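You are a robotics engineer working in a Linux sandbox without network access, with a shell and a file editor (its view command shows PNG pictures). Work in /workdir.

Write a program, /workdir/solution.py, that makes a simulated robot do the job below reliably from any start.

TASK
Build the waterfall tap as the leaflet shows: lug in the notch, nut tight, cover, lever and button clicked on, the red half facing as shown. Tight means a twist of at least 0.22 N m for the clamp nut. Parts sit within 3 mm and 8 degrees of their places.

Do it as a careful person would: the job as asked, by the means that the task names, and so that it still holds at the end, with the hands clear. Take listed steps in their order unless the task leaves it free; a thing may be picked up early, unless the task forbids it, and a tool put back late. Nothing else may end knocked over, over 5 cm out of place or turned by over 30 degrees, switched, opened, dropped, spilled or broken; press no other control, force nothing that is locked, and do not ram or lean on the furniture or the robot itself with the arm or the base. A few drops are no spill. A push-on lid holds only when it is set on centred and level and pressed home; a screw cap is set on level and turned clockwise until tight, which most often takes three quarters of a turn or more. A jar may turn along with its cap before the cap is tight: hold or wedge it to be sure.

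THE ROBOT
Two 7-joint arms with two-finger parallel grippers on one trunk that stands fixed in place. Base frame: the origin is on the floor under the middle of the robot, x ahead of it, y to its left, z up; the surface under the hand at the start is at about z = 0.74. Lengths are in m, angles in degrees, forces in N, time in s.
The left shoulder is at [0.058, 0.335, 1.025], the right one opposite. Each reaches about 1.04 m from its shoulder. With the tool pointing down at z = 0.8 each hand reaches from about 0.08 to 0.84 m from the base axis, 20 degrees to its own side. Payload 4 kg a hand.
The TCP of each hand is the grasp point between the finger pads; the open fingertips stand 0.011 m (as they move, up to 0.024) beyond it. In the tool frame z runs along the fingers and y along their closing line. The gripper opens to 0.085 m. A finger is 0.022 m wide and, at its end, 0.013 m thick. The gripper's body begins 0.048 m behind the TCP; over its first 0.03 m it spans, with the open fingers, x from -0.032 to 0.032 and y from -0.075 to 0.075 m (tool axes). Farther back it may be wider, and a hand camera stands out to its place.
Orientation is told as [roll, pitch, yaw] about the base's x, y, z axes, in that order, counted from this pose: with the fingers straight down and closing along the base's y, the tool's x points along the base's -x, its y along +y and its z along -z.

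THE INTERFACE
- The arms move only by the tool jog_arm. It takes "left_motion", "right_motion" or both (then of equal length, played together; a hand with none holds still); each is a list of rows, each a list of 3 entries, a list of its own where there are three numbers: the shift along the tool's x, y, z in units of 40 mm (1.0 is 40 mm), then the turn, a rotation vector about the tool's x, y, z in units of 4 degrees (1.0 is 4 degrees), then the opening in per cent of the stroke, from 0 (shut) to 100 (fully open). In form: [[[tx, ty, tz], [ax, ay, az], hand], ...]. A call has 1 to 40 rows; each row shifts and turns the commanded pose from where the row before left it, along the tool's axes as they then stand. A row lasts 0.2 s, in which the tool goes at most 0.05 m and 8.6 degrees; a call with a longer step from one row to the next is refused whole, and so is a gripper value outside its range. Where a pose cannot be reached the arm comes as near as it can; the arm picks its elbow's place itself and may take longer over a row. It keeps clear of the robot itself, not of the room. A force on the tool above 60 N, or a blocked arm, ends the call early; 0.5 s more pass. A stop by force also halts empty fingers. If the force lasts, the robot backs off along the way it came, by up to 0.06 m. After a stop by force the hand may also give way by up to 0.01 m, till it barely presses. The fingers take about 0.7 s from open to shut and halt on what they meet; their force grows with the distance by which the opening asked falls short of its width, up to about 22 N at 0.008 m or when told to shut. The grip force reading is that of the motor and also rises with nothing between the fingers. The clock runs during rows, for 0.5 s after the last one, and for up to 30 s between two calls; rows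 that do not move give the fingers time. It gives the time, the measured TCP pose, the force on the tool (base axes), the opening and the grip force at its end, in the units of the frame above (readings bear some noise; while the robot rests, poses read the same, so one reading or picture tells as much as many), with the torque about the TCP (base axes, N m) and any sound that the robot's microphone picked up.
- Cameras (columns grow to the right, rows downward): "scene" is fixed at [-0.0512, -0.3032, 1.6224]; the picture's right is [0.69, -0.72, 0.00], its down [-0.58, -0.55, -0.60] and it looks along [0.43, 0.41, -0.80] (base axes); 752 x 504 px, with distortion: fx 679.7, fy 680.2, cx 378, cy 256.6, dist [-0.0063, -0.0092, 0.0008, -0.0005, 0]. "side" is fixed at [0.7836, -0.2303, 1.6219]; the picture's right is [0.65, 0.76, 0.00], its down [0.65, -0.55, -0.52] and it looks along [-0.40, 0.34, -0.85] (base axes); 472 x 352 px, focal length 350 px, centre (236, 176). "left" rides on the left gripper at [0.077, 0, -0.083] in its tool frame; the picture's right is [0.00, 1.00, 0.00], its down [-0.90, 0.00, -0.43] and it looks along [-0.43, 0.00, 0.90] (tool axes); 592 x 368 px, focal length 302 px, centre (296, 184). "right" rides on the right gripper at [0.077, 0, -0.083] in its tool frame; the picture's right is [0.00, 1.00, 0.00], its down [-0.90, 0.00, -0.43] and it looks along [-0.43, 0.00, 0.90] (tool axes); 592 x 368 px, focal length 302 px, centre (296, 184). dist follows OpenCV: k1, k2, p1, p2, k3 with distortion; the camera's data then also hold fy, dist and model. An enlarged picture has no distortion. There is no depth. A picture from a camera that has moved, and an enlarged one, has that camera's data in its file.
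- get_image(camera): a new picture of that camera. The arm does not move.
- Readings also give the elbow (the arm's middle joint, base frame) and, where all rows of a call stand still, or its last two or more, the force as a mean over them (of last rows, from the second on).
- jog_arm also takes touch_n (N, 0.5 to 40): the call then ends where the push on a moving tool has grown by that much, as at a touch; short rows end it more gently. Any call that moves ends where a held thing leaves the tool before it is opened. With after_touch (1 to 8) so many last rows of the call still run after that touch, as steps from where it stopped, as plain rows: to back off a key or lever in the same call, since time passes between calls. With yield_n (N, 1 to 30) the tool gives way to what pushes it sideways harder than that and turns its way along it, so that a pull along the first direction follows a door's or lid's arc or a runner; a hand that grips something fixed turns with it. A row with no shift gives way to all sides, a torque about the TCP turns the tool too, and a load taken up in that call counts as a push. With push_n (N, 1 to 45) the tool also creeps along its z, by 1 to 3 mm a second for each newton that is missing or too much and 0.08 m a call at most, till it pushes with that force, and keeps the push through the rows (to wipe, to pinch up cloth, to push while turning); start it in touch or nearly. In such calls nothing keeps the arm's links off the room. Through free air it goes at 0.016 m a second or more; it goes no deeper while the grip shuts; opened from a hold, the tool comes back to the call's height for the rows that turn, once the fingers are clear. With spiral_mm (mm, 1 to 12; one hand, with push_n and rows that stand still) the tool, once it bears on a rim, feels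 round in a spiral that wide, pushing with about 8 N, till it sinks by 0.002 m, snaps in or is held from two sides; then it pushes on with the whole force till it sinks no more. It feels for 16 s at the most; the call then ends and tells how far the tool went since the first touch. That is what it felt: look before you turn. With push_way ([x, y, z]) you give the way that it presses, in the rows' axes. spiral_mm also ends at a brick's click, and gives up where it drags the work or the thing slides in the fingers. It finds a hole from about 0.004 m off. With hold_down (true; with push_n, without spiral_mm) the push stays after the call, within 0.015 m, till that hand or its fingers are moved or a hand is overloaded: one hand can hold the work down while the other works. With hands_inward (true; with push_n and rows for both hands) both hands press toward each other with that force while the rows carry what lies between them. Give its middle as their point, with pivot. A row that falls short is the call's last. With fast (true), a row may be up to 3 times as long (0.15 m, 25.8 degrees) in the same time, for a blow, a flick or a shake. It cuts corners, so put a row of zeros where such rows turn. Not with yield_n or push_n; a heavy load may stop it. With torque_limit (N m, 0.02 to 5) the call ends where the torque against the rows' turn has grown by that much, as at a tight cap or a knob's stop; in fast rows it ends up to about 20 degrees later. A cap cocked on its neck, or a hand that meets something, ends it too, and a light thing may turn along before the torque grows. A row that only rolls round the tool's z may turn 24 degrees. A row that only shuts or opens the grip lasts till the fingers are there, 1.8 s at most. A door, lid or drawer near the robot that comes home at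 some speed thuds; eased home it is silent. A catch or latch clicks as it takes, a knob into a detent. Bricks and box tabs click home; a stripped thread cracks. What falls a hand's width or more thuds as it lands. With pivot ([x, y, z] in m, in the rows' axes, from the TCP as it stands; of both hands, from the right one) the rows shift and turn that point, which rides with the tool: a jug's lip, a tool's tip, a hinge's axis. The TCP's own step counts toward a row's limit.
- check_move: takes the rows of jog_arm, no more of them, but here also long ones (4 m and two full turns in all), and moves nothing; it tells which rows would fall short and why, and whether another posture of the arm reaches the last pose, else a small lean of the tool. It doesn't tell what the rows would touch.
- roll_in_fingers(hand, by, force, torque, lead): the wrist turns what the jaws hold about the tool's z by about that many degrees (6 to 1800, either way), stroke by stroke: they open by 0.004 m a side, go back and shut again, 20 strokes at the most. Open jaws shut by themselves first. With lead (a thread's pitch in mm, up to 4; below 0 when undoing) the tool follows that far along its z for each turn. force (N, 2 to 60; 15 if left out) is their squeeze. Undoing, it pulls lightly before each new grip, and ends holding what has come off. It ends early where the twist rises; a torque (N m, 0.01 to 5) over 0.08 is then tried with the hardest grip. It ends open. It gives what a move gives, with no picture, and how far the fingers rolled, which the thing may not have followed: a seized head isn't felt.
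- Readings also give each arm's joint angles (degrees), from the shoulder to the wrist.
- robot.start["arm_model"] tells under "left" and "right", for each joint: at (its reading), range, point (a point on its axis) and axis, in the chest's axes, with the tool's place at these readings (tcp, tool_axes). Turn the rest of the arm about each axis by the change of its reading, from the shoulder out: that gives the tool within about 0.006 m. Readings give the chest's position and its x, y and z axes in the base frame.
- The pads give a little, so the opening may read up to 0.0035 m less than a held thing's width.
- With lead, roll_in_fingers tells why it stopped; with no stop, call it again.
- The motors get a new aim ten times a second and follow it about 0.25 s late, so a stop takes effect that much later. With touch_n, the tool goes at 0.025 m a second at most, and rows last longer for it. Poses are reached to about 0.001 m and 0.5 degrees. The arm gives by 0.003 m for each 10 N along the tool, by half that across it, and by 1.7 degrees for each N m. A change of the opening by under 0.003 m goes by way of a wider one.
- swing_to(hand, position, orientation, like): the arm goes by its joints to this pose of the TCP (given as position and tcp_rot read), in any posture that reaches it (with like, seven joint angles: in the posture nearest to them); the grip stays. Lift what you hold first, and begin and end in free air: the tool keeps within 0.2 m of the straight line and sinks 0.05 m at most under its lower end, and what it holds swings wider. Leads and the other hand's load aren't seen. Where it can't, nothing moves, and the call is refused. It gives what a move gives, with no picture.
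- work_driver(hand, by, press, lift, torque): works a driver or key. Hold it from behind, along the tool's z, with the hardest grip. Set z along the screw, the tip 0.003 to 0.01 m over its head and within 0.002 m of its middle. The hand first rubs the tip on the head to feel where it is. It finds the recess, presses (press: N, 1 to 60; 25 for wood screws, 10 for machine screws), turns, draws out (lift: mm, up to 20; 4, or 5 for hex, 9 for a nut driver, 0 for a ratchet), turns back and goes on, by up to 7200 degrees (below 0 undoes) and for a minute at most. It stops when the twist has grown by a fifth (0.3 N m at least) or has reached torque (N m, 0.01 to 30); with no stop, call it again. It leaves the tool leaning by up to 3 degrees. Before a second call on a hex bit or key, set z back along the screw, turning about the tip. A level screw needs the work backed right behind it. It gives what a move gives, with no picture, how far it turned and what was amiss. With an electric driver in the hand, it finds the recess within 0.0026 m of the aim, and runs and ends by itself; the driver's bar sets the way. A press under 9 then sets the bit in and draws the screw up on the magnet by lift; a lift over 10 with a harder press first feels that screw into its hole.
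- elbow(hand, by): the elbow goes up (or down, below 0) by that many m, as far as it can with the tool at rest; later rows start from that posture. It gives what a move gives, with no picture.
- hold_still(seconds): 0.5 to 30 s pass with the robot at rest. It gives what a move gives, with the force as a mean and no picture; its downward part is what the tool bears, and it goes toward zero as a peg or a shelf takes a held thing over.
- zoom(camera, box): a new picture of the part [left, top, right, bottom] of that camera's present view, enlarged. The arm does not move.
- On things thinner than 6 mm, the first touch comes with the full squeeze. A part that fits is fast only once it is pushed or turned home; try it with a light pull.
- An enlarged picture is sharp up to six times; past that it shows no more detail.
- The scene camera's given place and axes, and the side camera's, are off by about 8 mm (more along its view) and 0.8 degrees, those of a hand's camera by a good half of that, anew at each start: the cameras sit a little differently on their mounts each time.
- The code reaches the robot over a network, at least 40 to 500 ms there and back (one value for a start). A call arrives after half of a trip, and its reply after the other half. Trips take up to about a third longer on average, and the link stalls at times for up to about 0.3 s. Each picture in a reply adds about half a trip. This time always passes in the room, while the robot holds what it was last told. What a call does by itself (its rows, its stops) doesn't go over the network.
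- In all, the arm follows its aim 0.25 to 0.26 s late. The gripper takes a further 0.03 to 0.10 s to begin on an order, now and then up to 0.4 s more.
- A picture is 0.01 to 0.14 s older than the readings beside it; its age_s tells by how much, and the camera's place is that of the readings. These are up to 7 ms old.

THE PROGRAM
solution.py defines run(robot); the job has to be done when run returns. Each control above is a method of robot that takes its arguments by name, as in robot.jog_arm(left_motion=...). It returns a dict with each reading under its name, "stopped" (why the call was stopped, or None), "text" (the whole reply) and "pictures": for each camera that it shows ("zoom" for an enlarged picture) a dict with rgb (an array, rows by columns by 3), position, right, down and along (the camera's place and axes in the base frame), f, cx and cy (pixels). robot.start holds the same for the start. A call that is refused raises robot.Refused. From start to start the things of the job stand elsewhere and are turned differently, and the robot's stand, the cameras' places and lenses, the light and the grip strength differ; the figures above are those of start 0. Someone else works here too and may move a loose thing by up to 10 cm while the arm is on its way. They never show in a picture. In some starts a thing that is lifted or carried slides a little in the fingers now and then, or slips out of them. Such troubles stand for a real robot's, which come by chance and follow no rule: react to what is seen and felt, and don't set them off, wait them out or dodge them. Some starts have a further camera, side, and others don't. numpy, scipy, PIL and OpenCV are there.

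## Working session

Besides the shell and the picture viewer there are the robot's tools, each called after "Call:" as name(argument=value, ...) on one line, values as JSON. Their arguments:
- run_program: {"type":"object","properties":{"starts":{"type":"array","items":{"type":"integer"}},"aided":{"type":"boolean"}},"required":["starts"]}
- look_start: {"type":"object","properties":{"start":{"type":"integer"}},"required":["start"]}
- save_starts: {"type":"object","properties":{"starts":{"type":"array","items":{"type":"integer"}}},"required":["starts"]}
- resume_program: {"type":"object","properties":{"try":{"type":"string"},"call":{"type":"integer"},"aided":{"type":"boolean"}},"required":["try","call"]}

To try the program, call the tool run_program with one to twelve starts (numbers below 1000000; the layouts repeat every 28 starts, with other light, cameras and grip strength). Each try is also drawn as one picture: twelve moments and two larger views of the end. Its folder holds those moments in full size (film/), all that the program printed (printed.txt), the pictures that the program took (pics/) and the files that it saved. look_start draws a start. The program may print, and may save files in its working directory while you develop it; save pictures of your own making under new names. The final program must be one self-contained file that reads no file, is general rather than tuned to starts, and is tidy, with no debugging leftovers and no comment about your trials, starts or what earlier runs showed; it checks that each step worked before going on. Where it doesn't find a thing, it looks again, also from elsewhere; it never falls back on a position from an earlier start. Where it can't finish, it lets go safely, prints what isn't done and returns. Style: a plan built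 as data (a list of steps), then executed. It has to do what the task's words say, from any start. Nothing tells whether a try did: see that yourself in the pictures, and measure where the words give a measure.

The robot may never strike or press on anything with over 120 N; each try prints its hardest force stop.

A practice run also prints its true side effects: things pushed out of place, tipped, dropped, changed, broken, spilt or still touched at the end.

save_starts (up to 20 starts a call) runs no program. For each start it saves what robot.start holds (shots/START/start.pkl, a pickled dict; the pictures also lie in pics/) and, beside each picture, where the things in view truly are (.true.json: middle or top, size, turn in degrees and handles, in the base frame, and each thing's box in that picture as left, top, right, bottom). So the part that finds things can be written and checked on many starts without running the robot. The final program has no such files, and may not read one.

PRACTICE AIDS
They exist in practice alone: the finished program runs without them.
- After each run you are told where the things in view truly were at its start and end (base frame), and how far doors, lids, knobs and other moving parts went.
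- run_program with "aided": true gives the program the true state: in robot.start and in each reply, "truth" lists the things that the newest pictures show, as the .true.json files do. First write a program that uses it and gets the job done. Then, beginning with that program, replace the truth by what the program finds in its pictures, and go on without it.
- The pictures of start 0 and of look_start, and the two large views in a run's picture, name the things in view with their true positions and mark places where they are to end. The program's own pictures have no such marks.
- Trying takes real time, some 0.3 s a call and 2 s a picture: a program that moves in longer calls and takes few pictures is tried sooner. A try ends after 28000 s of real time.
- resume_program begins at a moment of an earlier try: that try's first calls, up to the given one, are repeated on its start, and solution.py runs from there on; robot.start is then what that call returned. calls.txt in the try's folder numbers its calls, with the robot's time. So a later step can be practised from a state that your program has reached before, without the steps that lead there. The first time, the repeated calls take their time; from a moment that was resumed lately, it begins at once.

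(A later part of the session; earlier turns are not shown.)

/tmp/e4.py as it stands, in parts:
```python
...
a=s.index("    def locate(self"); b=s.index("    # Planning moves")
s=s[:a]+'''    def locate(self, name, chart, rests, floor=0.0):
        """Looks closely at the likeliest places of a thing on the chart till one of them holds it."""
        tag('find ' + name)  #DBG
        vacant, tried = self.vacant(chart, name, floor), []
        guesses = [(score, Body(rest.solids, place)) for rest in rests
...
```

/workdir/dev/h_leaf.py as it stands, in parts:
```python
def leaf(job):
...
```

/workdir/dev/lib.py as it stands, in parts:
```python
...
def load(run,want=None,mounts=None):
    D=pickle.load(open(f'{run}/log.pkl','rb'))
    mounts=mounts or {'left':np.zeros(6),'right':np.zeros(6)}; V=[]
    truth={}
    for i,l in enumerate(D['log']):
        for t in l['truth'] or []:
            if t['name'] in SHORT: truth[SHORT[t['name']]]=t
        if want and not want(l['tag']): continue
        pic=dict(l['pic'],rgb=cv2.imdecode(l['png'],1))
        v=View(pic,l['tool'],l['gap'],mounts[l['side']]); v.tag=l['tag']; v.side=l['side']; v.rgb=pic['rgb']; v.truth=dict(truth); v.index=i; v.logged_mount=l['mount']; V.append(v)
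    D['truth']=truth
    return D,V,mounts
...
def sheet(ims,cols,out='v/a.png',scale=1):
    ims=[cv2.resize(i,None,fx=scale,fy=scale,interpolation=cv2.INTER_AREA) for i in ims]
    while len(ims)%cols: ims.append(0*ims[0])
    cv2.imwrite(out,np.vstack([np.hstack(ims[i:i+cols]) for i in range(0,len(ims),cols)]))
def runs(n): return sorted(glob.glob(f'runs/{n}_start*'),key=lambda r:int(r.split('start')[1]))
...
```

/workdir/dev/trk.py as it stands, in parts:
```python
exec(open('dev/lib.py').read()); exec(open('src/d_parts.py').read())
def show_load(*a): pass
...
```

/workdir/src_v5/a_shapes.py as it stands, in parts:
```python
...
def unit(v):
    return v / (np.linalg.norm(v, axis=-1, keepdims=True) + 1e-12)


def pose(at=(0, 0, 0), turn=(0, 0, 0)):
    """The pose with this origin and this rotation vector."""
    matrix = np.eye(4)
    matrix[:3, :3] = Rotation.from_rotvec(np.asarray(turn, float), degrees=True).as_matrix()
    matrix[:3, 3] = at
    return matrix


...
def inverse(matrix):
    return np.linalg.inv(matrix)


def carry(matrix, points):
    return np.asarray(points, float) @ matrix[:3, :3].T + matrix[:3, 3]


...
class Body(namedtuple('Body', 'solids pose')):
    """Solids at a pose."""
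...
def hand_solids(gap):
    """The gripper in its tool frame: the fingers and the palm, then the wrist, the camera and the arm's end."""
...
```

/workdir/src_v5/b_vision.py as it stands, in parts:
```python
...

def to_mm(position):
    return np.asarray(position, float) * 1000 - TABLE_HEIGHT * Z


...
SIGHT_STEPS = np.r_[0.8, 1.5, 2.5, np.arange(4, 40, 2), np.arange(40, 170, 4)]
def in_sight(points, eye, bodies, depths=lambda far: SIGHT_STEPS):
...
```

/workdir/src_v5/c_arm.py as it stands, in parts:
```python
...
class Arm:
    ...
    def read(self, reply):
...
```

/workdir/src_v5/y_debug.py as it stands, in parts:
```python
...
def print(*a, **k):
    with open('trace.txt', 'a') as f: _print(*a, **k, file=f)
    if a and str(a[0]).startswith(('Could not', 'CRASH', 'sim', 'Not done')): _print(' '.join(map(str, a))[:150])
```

Call:
run_program(starts=[0,1,2,3,4,5,6,7,8,9,10,11], aided=true)

```text
start 0: the program ran to its end; ended at 10 s after 6 calls; force stops 0; side effects: none; picture: runs/032_start0/film.png
truly, at the start (base frame, m): flow comb middle [0.295, 0.2, 0.753], turned 92.0 degrees; tap cartridge middle [0.467, 0.247, 0.775], turned -143.0 degrees; pop-up rod middle [0.356, 0.142, 0.79], turned -96.0 degrees; clamp nut middle [0.461, 0.133, 0.748], turned 142.0 degrees; dome cover middle [0.345, -0.045, 0.753], turned -2.0 degrees; mixer lever middle [0.366, -0.18, 0.752], turned -74.0 degrees; red and blue index button middle [0.589, -0.237, 0.747], turned 7.0 degrees; rod stand middle [0.356, 0.143, 0.756], turned -96.0 degrees; leaflet middle [0.719, 0.07, 0.873], turned -96.0 degrees
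truly, at the end (base frame, m): flow comb middle [0.295, 0.2, 0.753], turned 92.0 degrees; tap cartridge middle [0.467, 0.247, 0.775], turned -143.0 degrees; pop-up rod middle [0.356, 0.142, 0.79], turned -96.0 degrees; clamp nut middle [0.461, 0.133, 0.748], turned 142.0 degrees; dome cover middle [0.345, -0.045, 0.753], turned -2.0 degrees; mixer lever middle [0.366, -0.18, 0.752], turned -74.0 degrees; red and blue index button middle [0.589, -0.237, 0.747], turned 7.0 degrees; rod stand middle [0.356, 0.143, 0.756], turned -96.0 degrees; leaflet middle [0.719, 0.07, 0.873], turned -96.0 degrees
sim 7.2 real 16 pictures 4 calls 4 max left elbow y 0.3868 swings None turn 0

start 1: the program ran to its end; ended at 8 s after 6 calls; force stops 0; side effects: none; picture: runs/032_start1/film.png
truly, at the start (base frame, m): flow comb middle [0.454, 0.184, 0.753], turned -122.0 degrees; tap cartridge middle [0.358, 0.172, 0.775], turned -72.0 degrees; pop-up rod middle [0.549, 0.177, 0.79], turned -104.0 degrees; clamp nut middle [0.43, 0.114, 0.748], turned 6.0 degrees; dome cover middle [0.523, -0.148, 0.753], turned -103.0 degrees; mixer lever middle [0.384, -0.165, 0.752], turned 101.0 degrees; red and blue index button middle [0.462, -0.073, 0.747], turned 63.0 degrees; rod stand middle [0.549, 0.179, 0.756], turned -104.0 degrees; leaflet middle [0.76, 0.135, 0.873], turned -77.0 degrees
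truly, at the end (base frame, m): flow comb middle [0.454, 0.184, 0.753], turned -122.0 degrees; tap cartridge middle [0.358, 0.172, 0.775], turned -72.0 degrees; pop-up rod middle [0.549, 0.177, 0.79], turned -104.0 degrees; clamp nut middle [0.43, 0.114, 0.748], turned 6.0 degrees; dome cover middle [0.523, -0.148, 0.753], turned -103.0 degrees; mixer lever middle [0.384, -0.165, 0.752], turned 101.0 degrees; red and blue index button middle [0.462, -0.073, 0.747], turned 63.0 degrees; rod stand middle [0.549, 0.179, 0.756], turned -104.0 degrees; leaflet middle [0.76, 0.135, 0.873], turned -77.0 degrees
sim 7.0 real 15 pictures 4 calls 4 max left elbow y 0.3561 swings None turn 0

start 2: the program ran to its end; ended at 7 s after 6 calls; force stops 0; side effects: none; picture: runs/032_start2/film.png
truly, at the start (base frame, m): flow comb middle [0.523, 0.096, 0.753], turned 20.0 degrees; tap cartridge middle [0.639, -0.076, 0.775], turned 74.0 degrees; pop-up rod middle [0.425, 0.127, 0.79], turned -95.0 degrees; clamp nut middle [0.664, 0.221, 0.748], turned -82.0 degrees; dome cover middle [0.447, -0.066, 0.753], turned -172.0 degrees; mixer lever middle [0.54, -0.064, 0.752], turned -152.0 degrees; red and blue index button middle [0.38, -0.039, 0.747], turned -78.0 degrees; rod stand middle [0.425, 0.128, 0.756], turned -95.0 degrees
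truly, at the end (base frame, m): flow comb middle [0.523, 0.096, 0.753], turned 20.0 degrees; tap cartridge middle [0.639, -0.076, 0.775], turned 74.0 degrees; pop-up rod middle [0.425, 0.127, 0.79], turned -95.0 degrees; clamp nut middle [0.664, 0.221, 0.748], turned -82.0 degrees; dome cover middle [0.447, -0.066, 0.753], turned -172.0 degrees; mixer lever middle [0.54, -0.064, 0.752], turned -152.0 degrees; red and blue index button middle [0.38, -0.039, 0.747], turned -78.0 degrees; rod stand middle [0.425, 0.128, 0.756], turned -95.0 degrees
CRASH KeyError('leaflet')
sim 6.5 real 10 pictures 2 calls 6 max left elbow y 0.3937 swings None turn 0

start 3: the program ran to its end; ended at 9 s after 6 calls; force stops 0; side effects: none; picture: runs/032_start3/film.png
truly, at the start (base frame, m): flow comb middle [0.511, 0.281, 0.753], turned 79.0 degrees; tap cartridge middle [0.287, -0.094, 0.775], turned -87.0 degrees; pop-up rod middle [0.318, 0.062, 0.79], turned -90.0 degrees; clamp nut middle [0.374, 0.143, 0.748], turned 65.0 degrees; dome cover middle [0.52, -0.272, 0.753], turned 160.0 degrees; mixer lever middle [0.473, 0.099, 0.752], turned -77.0 degrees; red and blue index button middle [0.294, -0.182, 0.747], turned -72.0 degrees; leaflet middle [0.665, 0.084, 0.873], turned -95.0 degrees; rod stand middle [0.317, 0.063, 0.756], turned -90.0 degrees
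truly, at the end (base frame, m): flow comb middle [0.511, 0.281, 0.753], turned 79.0 degrees; tap cartridge middle [0.287, -0.094, 0.775], turned -87.0 degrees; pop-up rod middle [0.318, 0.062, 0.79], turned -90.0 degrees; clamp nut middle [0.374, 0.143, 0.748], turned 65.0 degrees; dome cover middle [0.52, -0.272, 0.753], turned 160.0 degrees; mixer lever middle [0.473, 0.099, 0.752], turned -77.0 degrees; red and blue index button middle [0.294, -0.182, 0.747], turned -72.0 degrees; rod stand middle [0.317, 0.063, 0.756], turned -90.0 degrees; leaflet middle [0.665, 0.084, 0.873], turned -95.0 degrees
sim 7.2 real 16 pictures 4 calls 4 max left elbow y 0.3393 swings None turn 0

start 4: the program ran to its end; ended at 8 s after 6 calls; force stops 0; side effects: none; picture: runs/032_start4/film.png
truly, at the start (base frame, m): flow comb middle [0.504, 0.114, 0.753], turned 106.0 degrees; tap cartridge middle [0.337, -0.251, 0.775], turned -144.0 degrees; pop-up rod middle [0.453, 0.193, 0.79], turned -120.0 degrees; clamp nut middle [0.329, 0.072, 0.748], turned -159.0 degrees; dome cover middle [0.36, -0.167, 0.753], turned -118.0 degrees; mixer lever middle [0.53, -0.252, 0.752], turned -145.0 degrees; red and blue index button middle [0.336, 0.169, 0.747], turned 45.0 degrees; rod stand middle [0.453, 0.195, 0.756], turned -120.0 degrees; leaflet middle [0.712, 0.072, 0.873], turned -84.0 degrees
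truly, at the end (base frame, m): flow comb middle [0.504, 0.114, 0.753], turned 106.0 degrees; tap cartridge middle [0.337, -0.251, 0.775], turned -144.0 degrees; pop-up rod middle [0.453, 0.193, 0.79], turned -120.0 degrees; clamp nut middle [0.329, 0.072, 0.748], turned -159.0 degrees; dome cover middle [0.36, -0.167, 0.753], turned -118.0 degrees; mixer lever middle [0.53, -0.252, 0.752], turned -145.0 degrees; red and blue index button middle [0.336, 0.169, 0.747], turned 45.0 degrees; rod stand middle [0.453, 0.195, 0.756], turned -120.0 degrees; leaflet middle [0.712, 0.072, 0.873], turned -84.0 degrees
sim 6.7 real 14 pictures 4 calls 4 max left elbow y 0.3839 swings None turn 0

start 5: the program ran to its end; ended at 9 s after 6 calls; force stops 0; side effects: none; picture: runs/032_start5/film.png
truly, at the start (base frame, m): flow comb middle [0.442, 0.205, 0.753], turned -121.0 degrees; tap cartridge middle [0.409, 0.133, 0.775], turned 15.0 degrees; pop-up rod middle [0.335, 0.117, 0.79], turned -114.0 degrees; clamp nut middle [0.339, 0.274, 0.748], turned 59.0 degrees; dome cover middle [0.367, -0.185, 0.753], turned 10.0 degrees; mixer lever middle [0.448, -0.287, 0.752], turned -51.0 degrees; red and blue index button middle [0.394, -0.095, 0.747], turned -58.0 degrees; leaflet middle [0.734, 0.147, 0.873], turned -99.0 degrees; rod stand middle [0.335, 0.119, 0.756], turned -114.0 degrees
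truly, at the end (base frame, m): flow comb middle [0.442, 0.205, 0.753], turned -121.0 degrees; tap cartridge middle [0.409, 0.133, 0.775], turned 15.0 degrees; pop-up rod middle [0.335, 0.117, 0.79], turned -114.0 degrees; clamp nut middle [0.339, 0.274, 0.748], turned 59.0 degrees; dome cover middle [0.367, -0.185, 0.753], turned 10.0 degrees; mixer lever middle [0.448, -0.287, 0.752], turned -51.0 degrees; red and blue index button middle [0.394, -0.095, 0.747], turned -58.0 degrees; rod stand middle [0.335, 0.119, 0.756], turned -114.0 degrees; leaflet middle [0.734, 0.147, 0.873], turned -99.0 degrees
sim 7.0 real 14 pictures 4 calls 4 max left elbow y 0.4223 swings None turn 0

start 6: the program ran to its end; ended at 7 s after 6 calls; force stops 0; side effects: none; picture: runs/032_start6/film.png
truly, at the start (base frame, m): flow comb middle [0.414, -0.017, 0.753], turned 1.0 degrees; tap cartridge middle [0.533, 0.311, 0.775], turned 109.0 degrees; pop-up rod middle [0.682, 0.245, 0.79], turned -71.0 degrees; clamp nut middle [0.529, 0.194, 0.748], turned 179.0 degrees; dome cover middle [0.468, -0.105, 0.753], turned -5.0 degrees; mixer lever middle [0.52, -0.193, 0.752], turned -112.0 degrees; red and blue index button middle [0.694, -0.202, 0.747], turned 130.0 degrees; rod stand middle [0.681, 0.247, 0.756], turned -71.0 degrees
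truly, at the end (base frame, m): flow comb middle [0.414, -0.017, 0.753], turned 1.0 degrees; tap cartridge middle [0.533, 0.311, 0.775], turned 109.0 degrees; pop-up rod middle [0.682, 0.245, 0.79], turned -71.0 degrees; clamp nut middle [0.529, 0.194, 0.748], turned 179.0 degrees; dome cover middle [0.468, -0.105, 0.753], turned -5.0 degrees; mixer lever middle [0.52, -0.193, 0.752], turned -112.0 degrees; red and blue index button middle [0.694, -0.202, 0.747], turned 130.0 degrees; rod stand middle [0.681, 0.247, 0.756], turned -71.0 degrees
CRASH KeyError('leaflet')
sim 6.7 real 11 pictures 2 calls 6 max left elbow y 0.3438 swings None turn 0

start 7: the program ran to its end; ended at 8 s after 7 calls; force stops 0; side effects: none; picture: runs/032_start7/film.png
truly, at the start (base frame, m): flow comb middle [0.39, 0.1, 0.753], turned -109.0 degrees; tap cartridge middle [0.559, 0.337, 0.775], turned -171.0 degrees; pop-up rod middle [0.487, 0.163, 0.79], turned -86.0 degrees; clamp nut middle [0.366, 0.235, 0.748], turned 104.0 degrees; dome cover middle [0.544, 0.022, 0.753], turned 61.0 degrees; mixer lever middle [0.418, -0.112, 0.752], turned -55.0 degrees; red and blue index button middle [0.317, 0.029, 0.747], turned -79.0 degrees; rod stand middle [0.486, 0.164, 0.756], turned -86.0 degrees
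truly, at the end (base frame, m): flow comb middle [0.39, 0.1, 0.753], turned -109.0 degrees; tap cartridge middle [0.559, 0.337, 0.775], turned -171.0 degrees; pop-up rod middle [0.487, 0.163, 0.79], turned -86.0 degrees; clamp nut middle [0.366, 0.235, 0.748], turned 104.0 degrees; dome cover middle [0.544, 0.022, 0.753], turned 61.0 degrees; mixer lever middle [0.418, -0.112, 0.752], turned -55.0 degrees; red and blue index button middle [0.317, 0.029, 0.747], turned -79.0 degrees; rod stand middle [0.486, 0.164, 0.756], turned -86.0 degrees
CRASH KeyError('leaflet')
sim 8.0 real 12 pictures 2 calls 7 max left elbow y 0.5639 swings None turn 0

start 8: the program ran to its end; ended at 11 s after 6 calls; force stops 0; side effects: none; picture: runs/032_start8/film.png
truly, at the start (base frame, m): flow comb middle [0.399, -0.05, 0.753], turned -118.0 degrees; tap cartridge middle [0.308, -0.222, 0.775], turned -143.0 degrees; pop-up rod middle [0.446, 0.119, 0.79], turned -91.0 degrees; clamp nut middle [0.277, -0.09, 0.748], turned 27.0 degrees; dome cover middle [0.513, -0.038, 0.753], turned -125.0 degrees; mixer lever middle [0.486, -0.368, 0.752], turned -4.0 degrees; red and blue index button middle [0.479, -0.102, 0.747], turned 123.0 degrees; rod stand middle [0.445, 0.12, 0.756], turned -91.0 degrees; leaflet middle [0.718, -0.246, 0.873], turned -99.0 degrees
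truly, at the end (base frame, m): flow comb middle [0.399, -0.05, 0.753], turned -118.0 degrees; tap cartridge middle [0.308, -0.222, 0.775], turned -143.0 degrees; pop-up rod middle [0.446, 0.119, 0.79], turned -91.0 degrees; clamp nut middle [0.277, -0.09, 0.748], turned 27.0 degrees; dome cover middle [0.513, -0.038, 0.753], turned -125.0 degrees; mixer lever middle [0.486, -0.368, 0.752], turned -4.0 degrees; red and blue index button middle [0.479, -0.102, 0.747], turned 123.0 degrees; rod stand middle [0.445, 0.12, 0.756], turned -91.0 degrees; leaflet middle [0.718, -0.246, 0.873], turned -99.0 degrees
sim 7.8 real 16 pictures 4 calls 4 max left elbow y 0.3195 swings None turn 0

start 9: the program ran to its end; ended at 8 s after 6 calls; force stops 0; side effects: none; picture: runs/032_start9/film.png
truly, at the start (base frame, m): flow comb middle [0.501, 0.126, 0.753], turned 78.0 degrees; tap cartridge middle [0.403, -0.014, 0.775], turned -180.0 degrees; pop-up rod middle [0.589, 0.133, 0.79], turned -64.0 degrees; clamp nut middle [0.363, 0.058, 0.748], turned -143.0 degrees; dome cover middle [0.428, -0.202, 0.753], turned 146.0 degrees; mixer lever middle [0.603, 0.022, 0.752], turned -147.0 degrees; red and blue index button middle [0.514, 0.036, 0.747], turned -40.0 degrees; rod stand middle [0.588, 0.134, 0.756], turned -64.0 degrees; leaflet middle [0.828, -0.2, 0.873], turned -72.0 degrees
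truly, at the end (base frame, m): flow comb middle [0.501, 0.126, 0.753], turned 78.0 degrees; tap cartridge middle [0.403, -0.014, 0.775], turned -180.0 degrees; pop-up rod middle [0.589, 0.133, 0.79], turned -64.0 degrees; clamp nut middle [0.363, 0.058, 0.748], turned -143.0 degrees; dome cover middle [0.428, -0.202, 0.753], turned 146.0 degrees; mixer lever middle [0.603, 0.022, 0.752], turned -147.0 degrees; red and blue index button middle [0.514, 0.036, 0.747], turned -40.0 degrees; rod stand middle [0.588, 0.134, 0.756], turned -64.0 degrees; leaflet middle [0.828, -0.2, 0.873], turned -72.0 degrees
sim 7.0 real 14 pictures 4 calls 4 max left elbow y 0.344 swings None turn 0

start 10: the program ran to its end; ended at 10 s after 6 calls; force stops 0; side effects: none; picture: runs/032_start10/film.png
truly, at the start (base frame, m): flow comb middle [0.287, 0.192, 0.753], turned 145.0 degrees; tap cartridge middle [0.343, 0.119, 0.775], turned -71.0 degrees; pop-up rod middle [0.364, 0.222, 0.79], turned -116.0 degrees; clamp nut middle [0.5, 0.074, 0.748], turned 170.0 degrees; dome cover middle [0.356, -0.083, 0.753], turned -106.0 degrees; mixer lever middle [0.386, -0.285, 0.752], turned -25.0 degrees; red and blue index button middle [0.337, -0.197, 0.747], turned -41.0 degrees; rod stand middle [0.364, 0.223, 0.756], turned -116.0 degrees; leaflet middle [0.746, 0.101, 0.873], turned -99.0 degrees
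truly, at the end (base frame, m): flow comb middle [0.287, 0.192, 0.753], turned 145.0 degrees; tap cartridge middle [0.343, 0.119, 0.775], turned -71.0 degrees; pop-up rod middle [0.364, 0.222, 0.79], turned -116.0 degrees; clamp nut middle [0.5, 0.074, 0.748], turned 170.0 degrees; dome cover middle [0.356, -0.083, 0.753], turned -106.0 degrees; mixer lever middle [0.386, -0.285, 0.752], turned -25.0 degrees; red and blue index button middle [0.337, -0.197, 0.747], turned -41.0 degrees; rod stand middle [0.364, 0.223, 0.756], turned -116.0 degrees; leaflet middle [0.746, 0.101, 0.873], turned -99.0 degrees
sim 7.9 real 17 pictures 4 calls 4 max left elbow y 0.3811 swings None turn 0

start 11: the program ran to its end; ended at 8 s after 6 calls; force stops 0; side effects: none; picture: runs/032_start11/film.png
truly, at the start (base frame, m): flow comb middle [0.517, 0.233, 0.753], turned 43.0 degrees; tap cartridge middle [0.421, 0.394, 0.775], turned -23.0 degrees; pop-up rod middle [0.361, 0.319, 0.79], turned -115.0 degrees; clamp nut middle [0.337, 0.181, 0.748], turned -23.0 degrees; dome cover middle [0.404, -0.163, 0.753], turned 136.0 degrees; mixer lever middle [0.51, -0.186, 0.752], turned -128.0 degrees; red and blue index button middle [0.482, -0.023, 0.747], turned 124.0 degrees; rod stand middle [0.361, 0.321, 0.756], turned -115.0 degrees; leaflet middle [0.713, -0.012, 0.873], turned -94.0 degrees
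truly, at the end (base frame, m): flow comb middle [0.517, 0.233, 0.753], turned 43.0 degrees; tap cartridge middle [0.421, 0.394, 0.775], turned -23.0 degrees; pop-up rod middle [0.361, 0.319, 0.79], turned -115.0 degrees; clamp nut middle [0.337, 0.181, 0.748], turned -23.0 degrees; dome cover middle [0.404, -0.163, 0.753], turned 136.0 degrees; mixer lever middle [0.51, -0.186, 0.752], turned -128.0 degrees; red and blue index button middle [0.482, -0.023, 0.747], turned 124.0 degrees; rod stand middle [0.361, 0.321, 0.756], turned -115.0 degrees; leaflet middle [0.713, -0.012, 0.873], turned -94.0 degrees
sim 6.8 real 14 pictures 4 calls 4 max left elbow y 0.5409 swings None turn 0
```

```bash
cd /workdir; python3 - <<'EOF'
import cv2,glob,numpy as np
fs=sorted(glob.glob('runs/032_start*/leaf.png'),key=lambda f:int(f.split('start')[1].split('/')[0]))
ims=[cv2.putText(cv2.resize(cv2.imread(f),None,fx=.75,fy=.75,interpolation=cv2.INTER_AREA),f.split('/')[1],(5,20),0,.6,(0,0,255),2) for f in fs]
while len(ims)%3: ims.append(0*ims[0])
cv2.imwrite('v/a.png',np.vstack([np.hstack(ims[i:i+3]) for i in range(0,len(ims),3)]))
EOF
```

```text
(no output)
```

View /workdir/v/a.png

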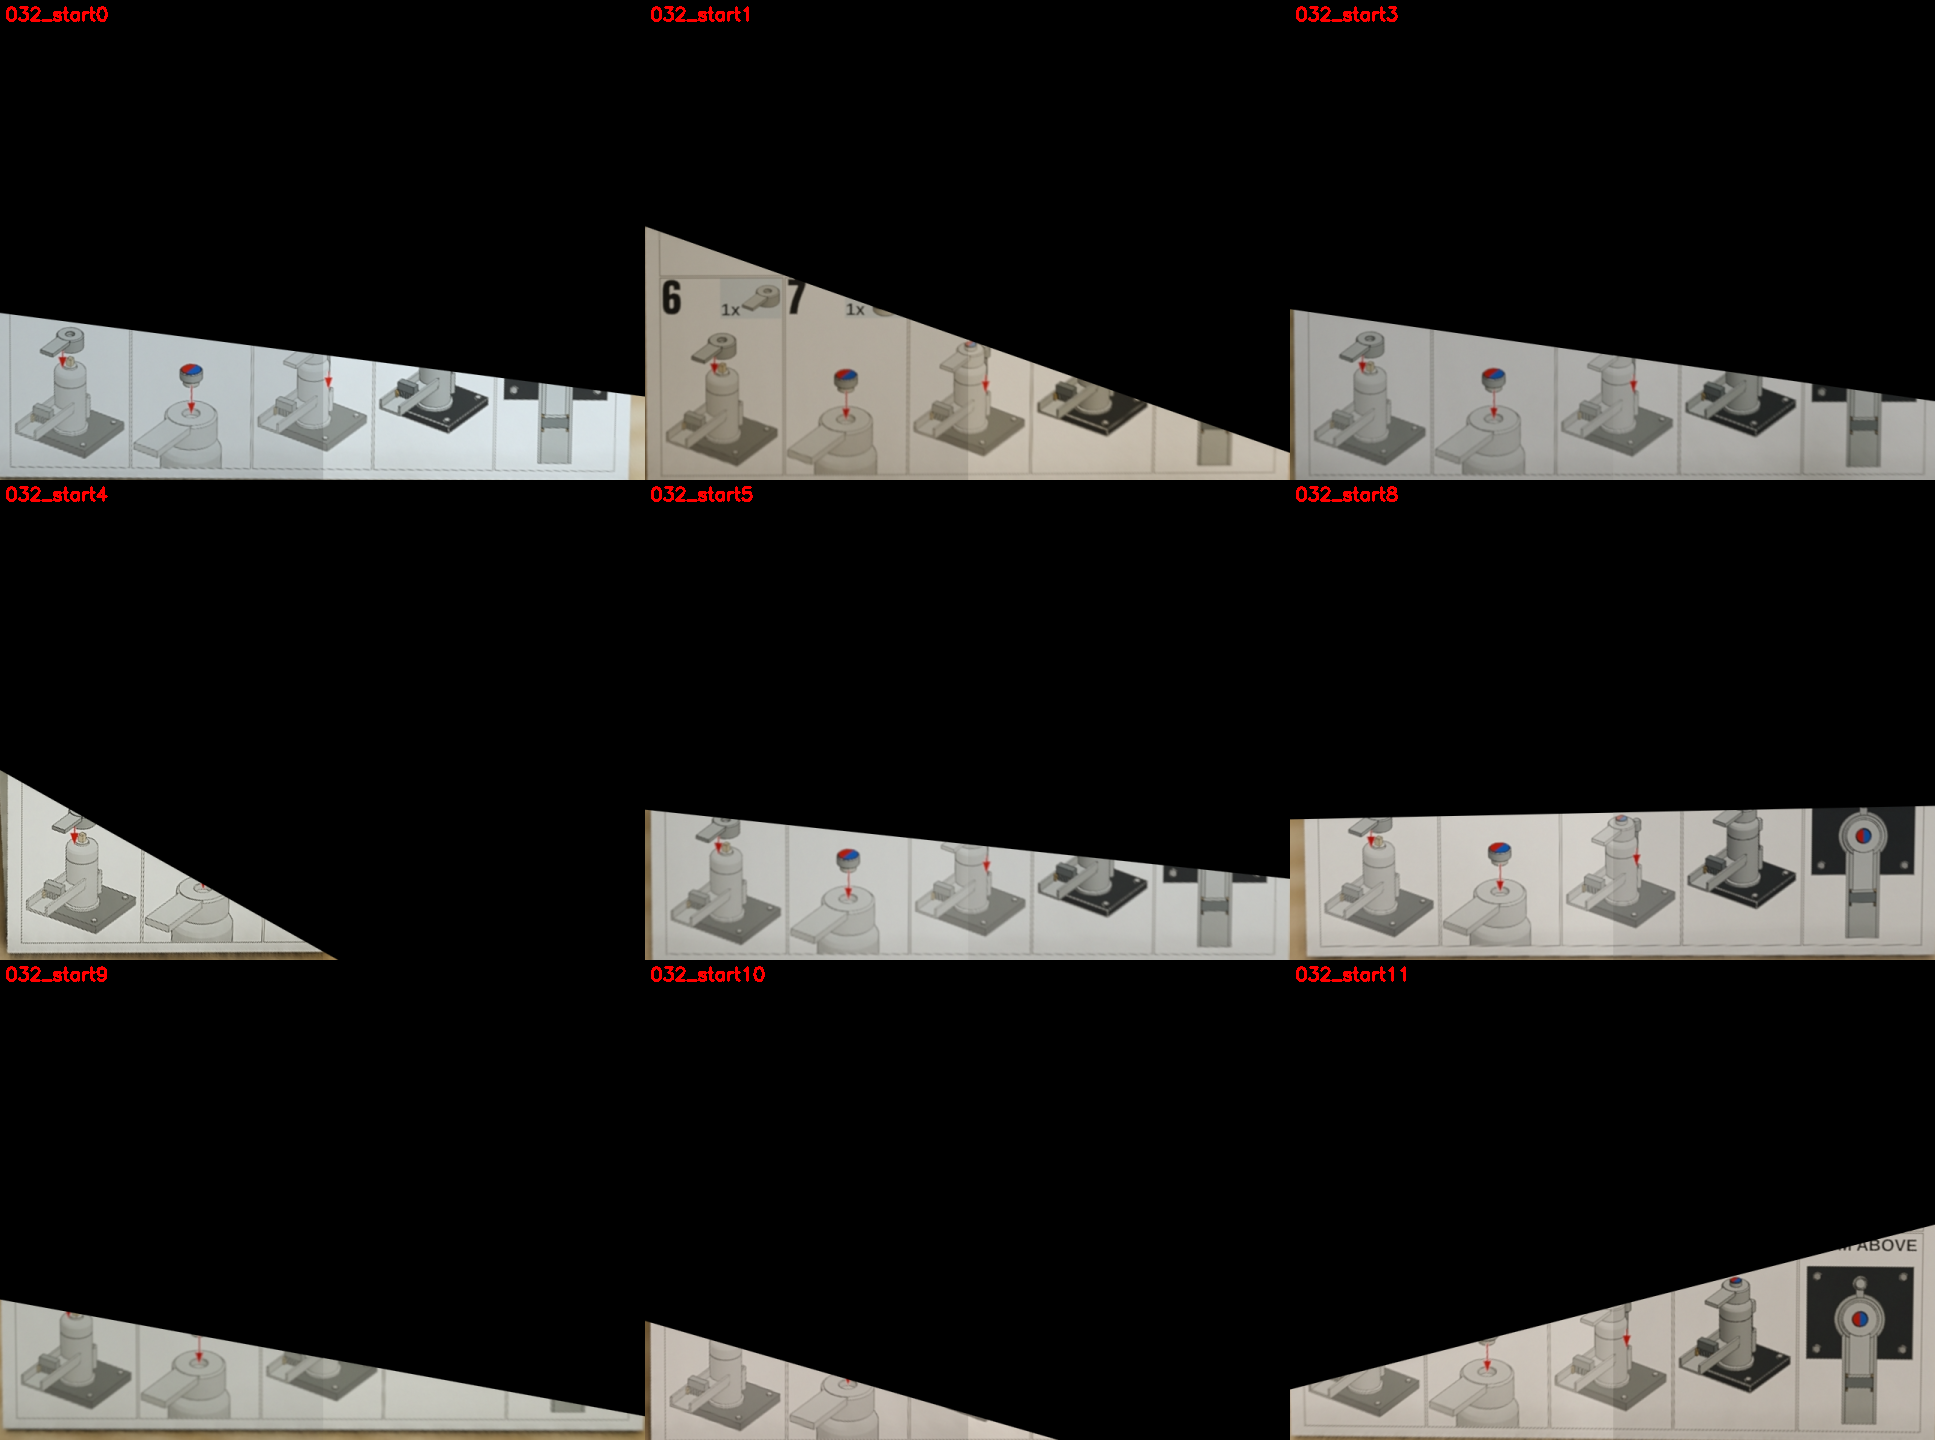

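```bash
cd /workdir; export OMP_NUM_THREADS=1 OPENBLAS_NUM_THREADS=1; cat > dev/leaf2.py <<'EOF'
exec(open('dev/lib.py').read())
def one(r):
    try: D=pickle.load(open(r+'/log.pkl','rb'))
    except Exception: return
    if 'leaflet' not in D.get('things',{}): return
    P=D['things']['leaflet']; out=[]
    for y,z in ((87.5,68),(-167,82)):
        c=carry(P,(0,y,z)); best=None
        for l in D['log']:
            pic=l['pic']; C=pose(to_mm(pic['position'])); C[:3,:3]=np.array([pic[k] for k in('right','down','along')]).T
            loc=carry(inverse(C),c); uv=np.array([pic['cx'],pic['cy']])+pic['f']*loc[:2]/loc[2]
            s=pic['f']/loc[2]*max(0,unit(c-C[:3,3])@P[:3,0])
            if loc[2]>0 and (uv>15).all() and (uv<(577,353)).all() and in_sight(c[None],C[:3,3],[Body(hand_solids(l['gap']),l['tool'])],lambda far:far-SIGHT_STEPS[22:]).all() and (best is None or s>best[0]): best=s,l,C
        im=np.zeros((120,120,3),np.uint8)
        if best:
            s,l,C=best; pic=l['pic']; gy,gz=np.meshgrid(y+np.arange(30,-30,-0.5),z+np.arange(30,-30,-0.5)); loc=carry(inverse(C),carry(P,np.dstack([0*gy,gy,gz])))
            im=cv2.remap(cv2.imdecode(l['png'],1),(np.array([pic['cx'],pic['cy']])+pic['f']*loc[...,:2]/loc[...,2:]).astype('f4'),None,cv2.INTER_CUBIC)[...,::-1].copy()
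        out.append(im)
    n=int(r.split('start')[1]); return n%28,n,cv2.putText(np.hstack(out),f'{n%28} ({n})',(3,14),0,.5,(0,120,0),2)
from multiprocessing import Pool
R={}
for o in Pool(2).map(one,[r for n in '024 025 026 027 028 029 030 031'.split() for r in runs(n)],1):
    if o: R[o[:2]]=o[2]
print(len(R),sorted(set(range(28))-{k[0] for k in R}))
sheet([R[k] for k in sorted(R)],8)
EOF
python3 dev/leaf2.py
```

```text
57 []
```

View /workdir/v/a.png

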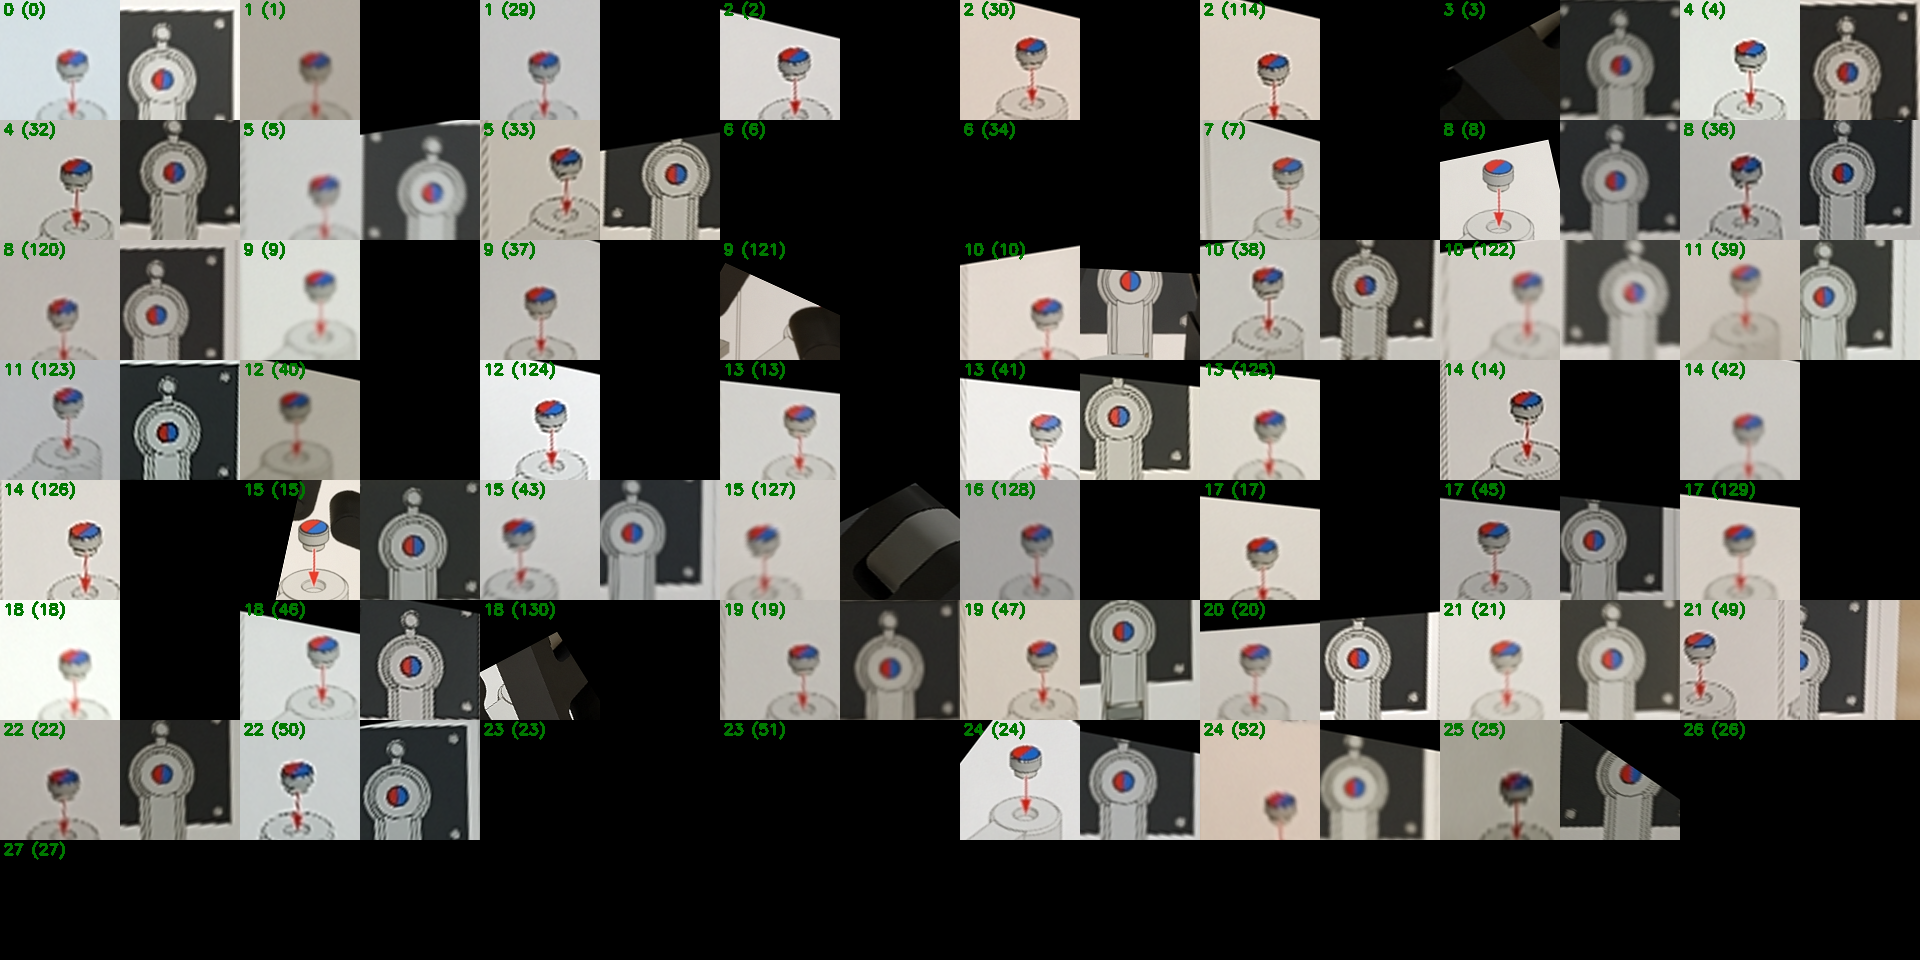

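```bash
cd /workdir; export OMP_NUM_THREADS=1 OPENBLAS_NUM_THREADS=1; cat > dev/t10.py <<'EOF'
import pickle,numpy as np,sys,itertools
np.set_printoptions(precision=1,suppress=True,linewidth=220)
SL,R=pickle.load(open('/tmp/partscan.pkl','rb'))
def pool(x): return sum(a*n for a,n in x)/max(1,sum(n for a,n in x))
def ev(name,pen,pens,show=False,up=1.3):
    Es=[]
    for seq in R:
        if not seq or seq[0]['name']!=name: continue
        slip=np.zeros(4)
        for r in seq:
            d=np.abs(SL-slip); sc=pool(r['rod'])-pen*d[:,:2].sum(1)-pens*np.minimum(d[:,3],np.abs(SL[:,3]))-9*(SL[:,1]>up)
            k=np.argmax(sc); slip=SL[k]; E=r['E'][k]; Es.append(E)
            if show and (E[0]>2 or abs(E[1])>2.2 or abs(E[3])>2.6 or r['tilt']>2): print('   ',r['run'],round(r['time']),E,'slip',slip,'best',SL[r['best']],'tilt',r['tilt'])
    Es=np.abs(Es); return len(Es),(Es[:,0]>2).sum(),(Es[:,1]>2.2).sum(),(Es[:,3]>2.6).sum(),np.round(Es.mean(0)*10,1)
for name in 'comb cartridge nut cover lever button'.split():
    for pens in (1,0.012,0.008,0.004): print(name,pens,*ev(name,0.004,pens))
    ev(name,0.004,0.008,True)
for name in 'cartridge lever button'.split():
    print(name)
    for seq in R:
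        if seq and seq[0]['name']==name and seq[0]['spin'] is not None:
            r=seq[0]; sp=r['spin']; a=np.arange(-24,25,2)
            print('  ',r['run'],'err',round(r['olderr'][2]),'best',a[sp.argmax(0)],'gain',(sp.max(0)-sp[12])*100,'curve',(sp[::2,0]*100).round().astype(int))
EOF
python3 dev/t10.py > /tmp/t10.txt; grep -n -m1 "^cartridge$" /tmp/t10.txt; awk '/^cartridge$/{exit}1' /tmp/t10.txt
```

```text
49:cartridge
comb 1 71 0 0 0 [6.7 5.7 1.9 1.6]
comb 0.012 71 0 0 0 [6.7 5.7 1.9 2.2]
comb 0.008 71 0 0 0 [6.7 5.7 1.9 2.6]
comb 0.004 71 0 0 2 [6.9 5.7 1.9 5.5]
cartridge 1 66 0 0 0 [ 5.9  4.8 13.5  2.1]
cartridge 0.012 66 0 0 1 [ 5.6  4.7 13.5  4.7]
cartridge 0.008 66 0 0 1 [ 5.7  4.9 13.5  5.4]
cartridge 0.004 66 0 0 1 [ 5.8  5.3 13.5  7.9]
    031_start121 369 [ 0.6 -1.   1.4  2.8] slip [-1.  -0.6  0.   3. ] best [-1. -0.  0.  0.] tilt 0
nut 1 67 0 1 0 [5.7 5.8 0.  2. ]
nut 0.012 67 0 1 0 [5.7 6.  0.  5.3]
nut 0.008 67 0 1 0 [5.7 6.  0.  6.1]
nut 0.004 67 0 1 0 [5.7 6.  0.  7.5]
    026_start19 435 [ 1.5 -2.2  0.   1.1] slip [-0.5 -1.8  0.  -1. ] best [0.  0.6 0.  0. ] tilt 0
cover 1 57 0 8 10 [ 8.  10.7  0.  11.5]
cover 0.012 57 1 5 10 [ 8.  11.1  0.  13.1]
cover 0.008 57 1 5 14 [ 7.9 11.   0.  17.4]
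cover 0.004 57 1 4 18 [ 8.  10.5  0.  22.1]
    026_start19 662 [ 0.7 -1.1  0.   5.9] slip [ 0.  -0.6  0.   6. ] best [-0.5  0.6  0.   0. ] tilt 0
    026_start23 678 [ 1.3 -1.9  0.   3. ] slip [ 1.  -0.6  0.  -3. ] best [1.  1.2 0.  0. ] tilt 0
    026_start23 685 [ 2.2 -4.   0.  -4.4] slip [ 1.5 -3.6  0.  -3. ] best [ 0.   0.6  0.  -8. ] tilt 8
    026_start23 701 [ 1.4 -4.   0.  -3.7] slip [ 1.5 -3.6  0.  -4. ] best [ 0.   0.6  0.  -8. ] tilt 8
    026_start23 711 [ 1.  -1.6  0.  -2.7] slip [ 1.  -0.6  0.  -5. ] best [ 0.5  1.2  0.  -8. ] tilt 8
    026_start23 727 [ 0.7 -3.9  0.  -2.9] slip [ 1.  -2.4  0.  -5. ] best [ 1.   1.8  0.  -8. ] tilt 8
    026_start27 591 [ 0.4 -0.2  0.   5. ] slip [-0.5  0.6  0.   5. ] best [0.  0.6 0.  0. ] tilt 0
    028_start0 717 [ 0.8  1.6  0.  -3.6] slip [ 0.5 -7.2  0.   0. ] best [ 0.5 -9.   0.   4. ] tilt 4
    028_start0 734 [ 1.3  0.8  0.  -5.1] slip [ 0.  -6.6  0.   0. ] best [ 0.5 -7.2  0.   7. ] tilt 6
    028_start0 747 [ 1.6  1.9  0.  -4.2] slip [ 1.  -4.8  0.   2. ] best [ 0.5 -6.6  0.   7. ] tilt 7
    028_start0 753 [ 1.2  1.6  0.  -3.3] slip [ 0.5 -4.2  0.   3. ] best [-0.5 -6.   0.   6. ] tilt 7
    028_start0 770 [ 0.8  0.8  0.  -2.1] slip [ 1.  -1.8  0.   3. ] best [ 0.5 -2.4  0.   5. ] tilt 5
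    028_start4 598 [ 0.6 -0.3  0.   3.9] slip [ 0.5  0.6  0.  -4. ] best [0.  1.2 0.  0. ] tilt 0
    028_start6 624 [0.1 0.6 0.  2.9] slip [ 0.   1.2  0.  -3. ] best [0.  0.6 0.  0. ] tilt 0
    028_start7 817 [ 1.  -2.5  0.   2. ] slip [ 1.  -1.8  0.   2. ] best [1.  0.6 0.  0. ] tilt 0
    028_start7 831 [ 1.3 -2.6  0.   2. ] slip [ 0.5 -1.2  0.   2. ] best [0.  1.2 0.  0. ] tilt 0
    028_start26 697 [ 1.   0.9  0.  -1.9] slip [ 0.5  1.2  0.  -1. ] best [0.  0.6 0.  3. ] tilt 3
    031_start120 701 [0.7 0.5 0.  3.1] slip [ 0.5  1.2  0.  -3. ] best [0.5 0.6 0.  0. ] tilt 0
lever 1 67 0 0 3 [8.2 5.7 6.1 5.2]
lever 0.012 67 0 0 0 [8.1 5.6 6.1 6. ]
lever 0.008 67 0 0 0 [8.1 5.5 6.1 6.4]
lever 0.004 67 0 0 0 [8.2 5.7 6.1 6.8]
    031_start120 793 [ 1.7 -0.4 -1.4 -2.1] slip [ 0.5 -1.2  0.   4. ] best [ 1. -0.  0.  6.] tilt 6
    031_start120 807 [ 1.5 -0.1 -1.3 -1.1] slip [ 0.  -1.2  0.   5. ] best [ 0.5 -0.6  0.   6. ] tilt 6
    031_start120 818 [ 1.3 -0.5 -2.2 -1.2] slip [ 0.  -0.6  0.   5. ] best [0.5 0.6 0.  7. ] tilt 6
button 1 50 0 0 0 [ 7.4  5.4 12.   3.5]
button 0.012 50 0 0 0 [ 7.4  5.4 12.   3.2]
button 0.008 50 0 0 1 [ 7.5  5.3 12.   4.4]
button 0.004 50 0 0 1 [ 7.5  4.9 12.   6.6]
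    031_start123 759 [1.6 1.3 0.1 3. ] slip [-0.5  0.6  0.  -3. ] best [ 0.5 -0.6  0.   0. ] tilt 0
```

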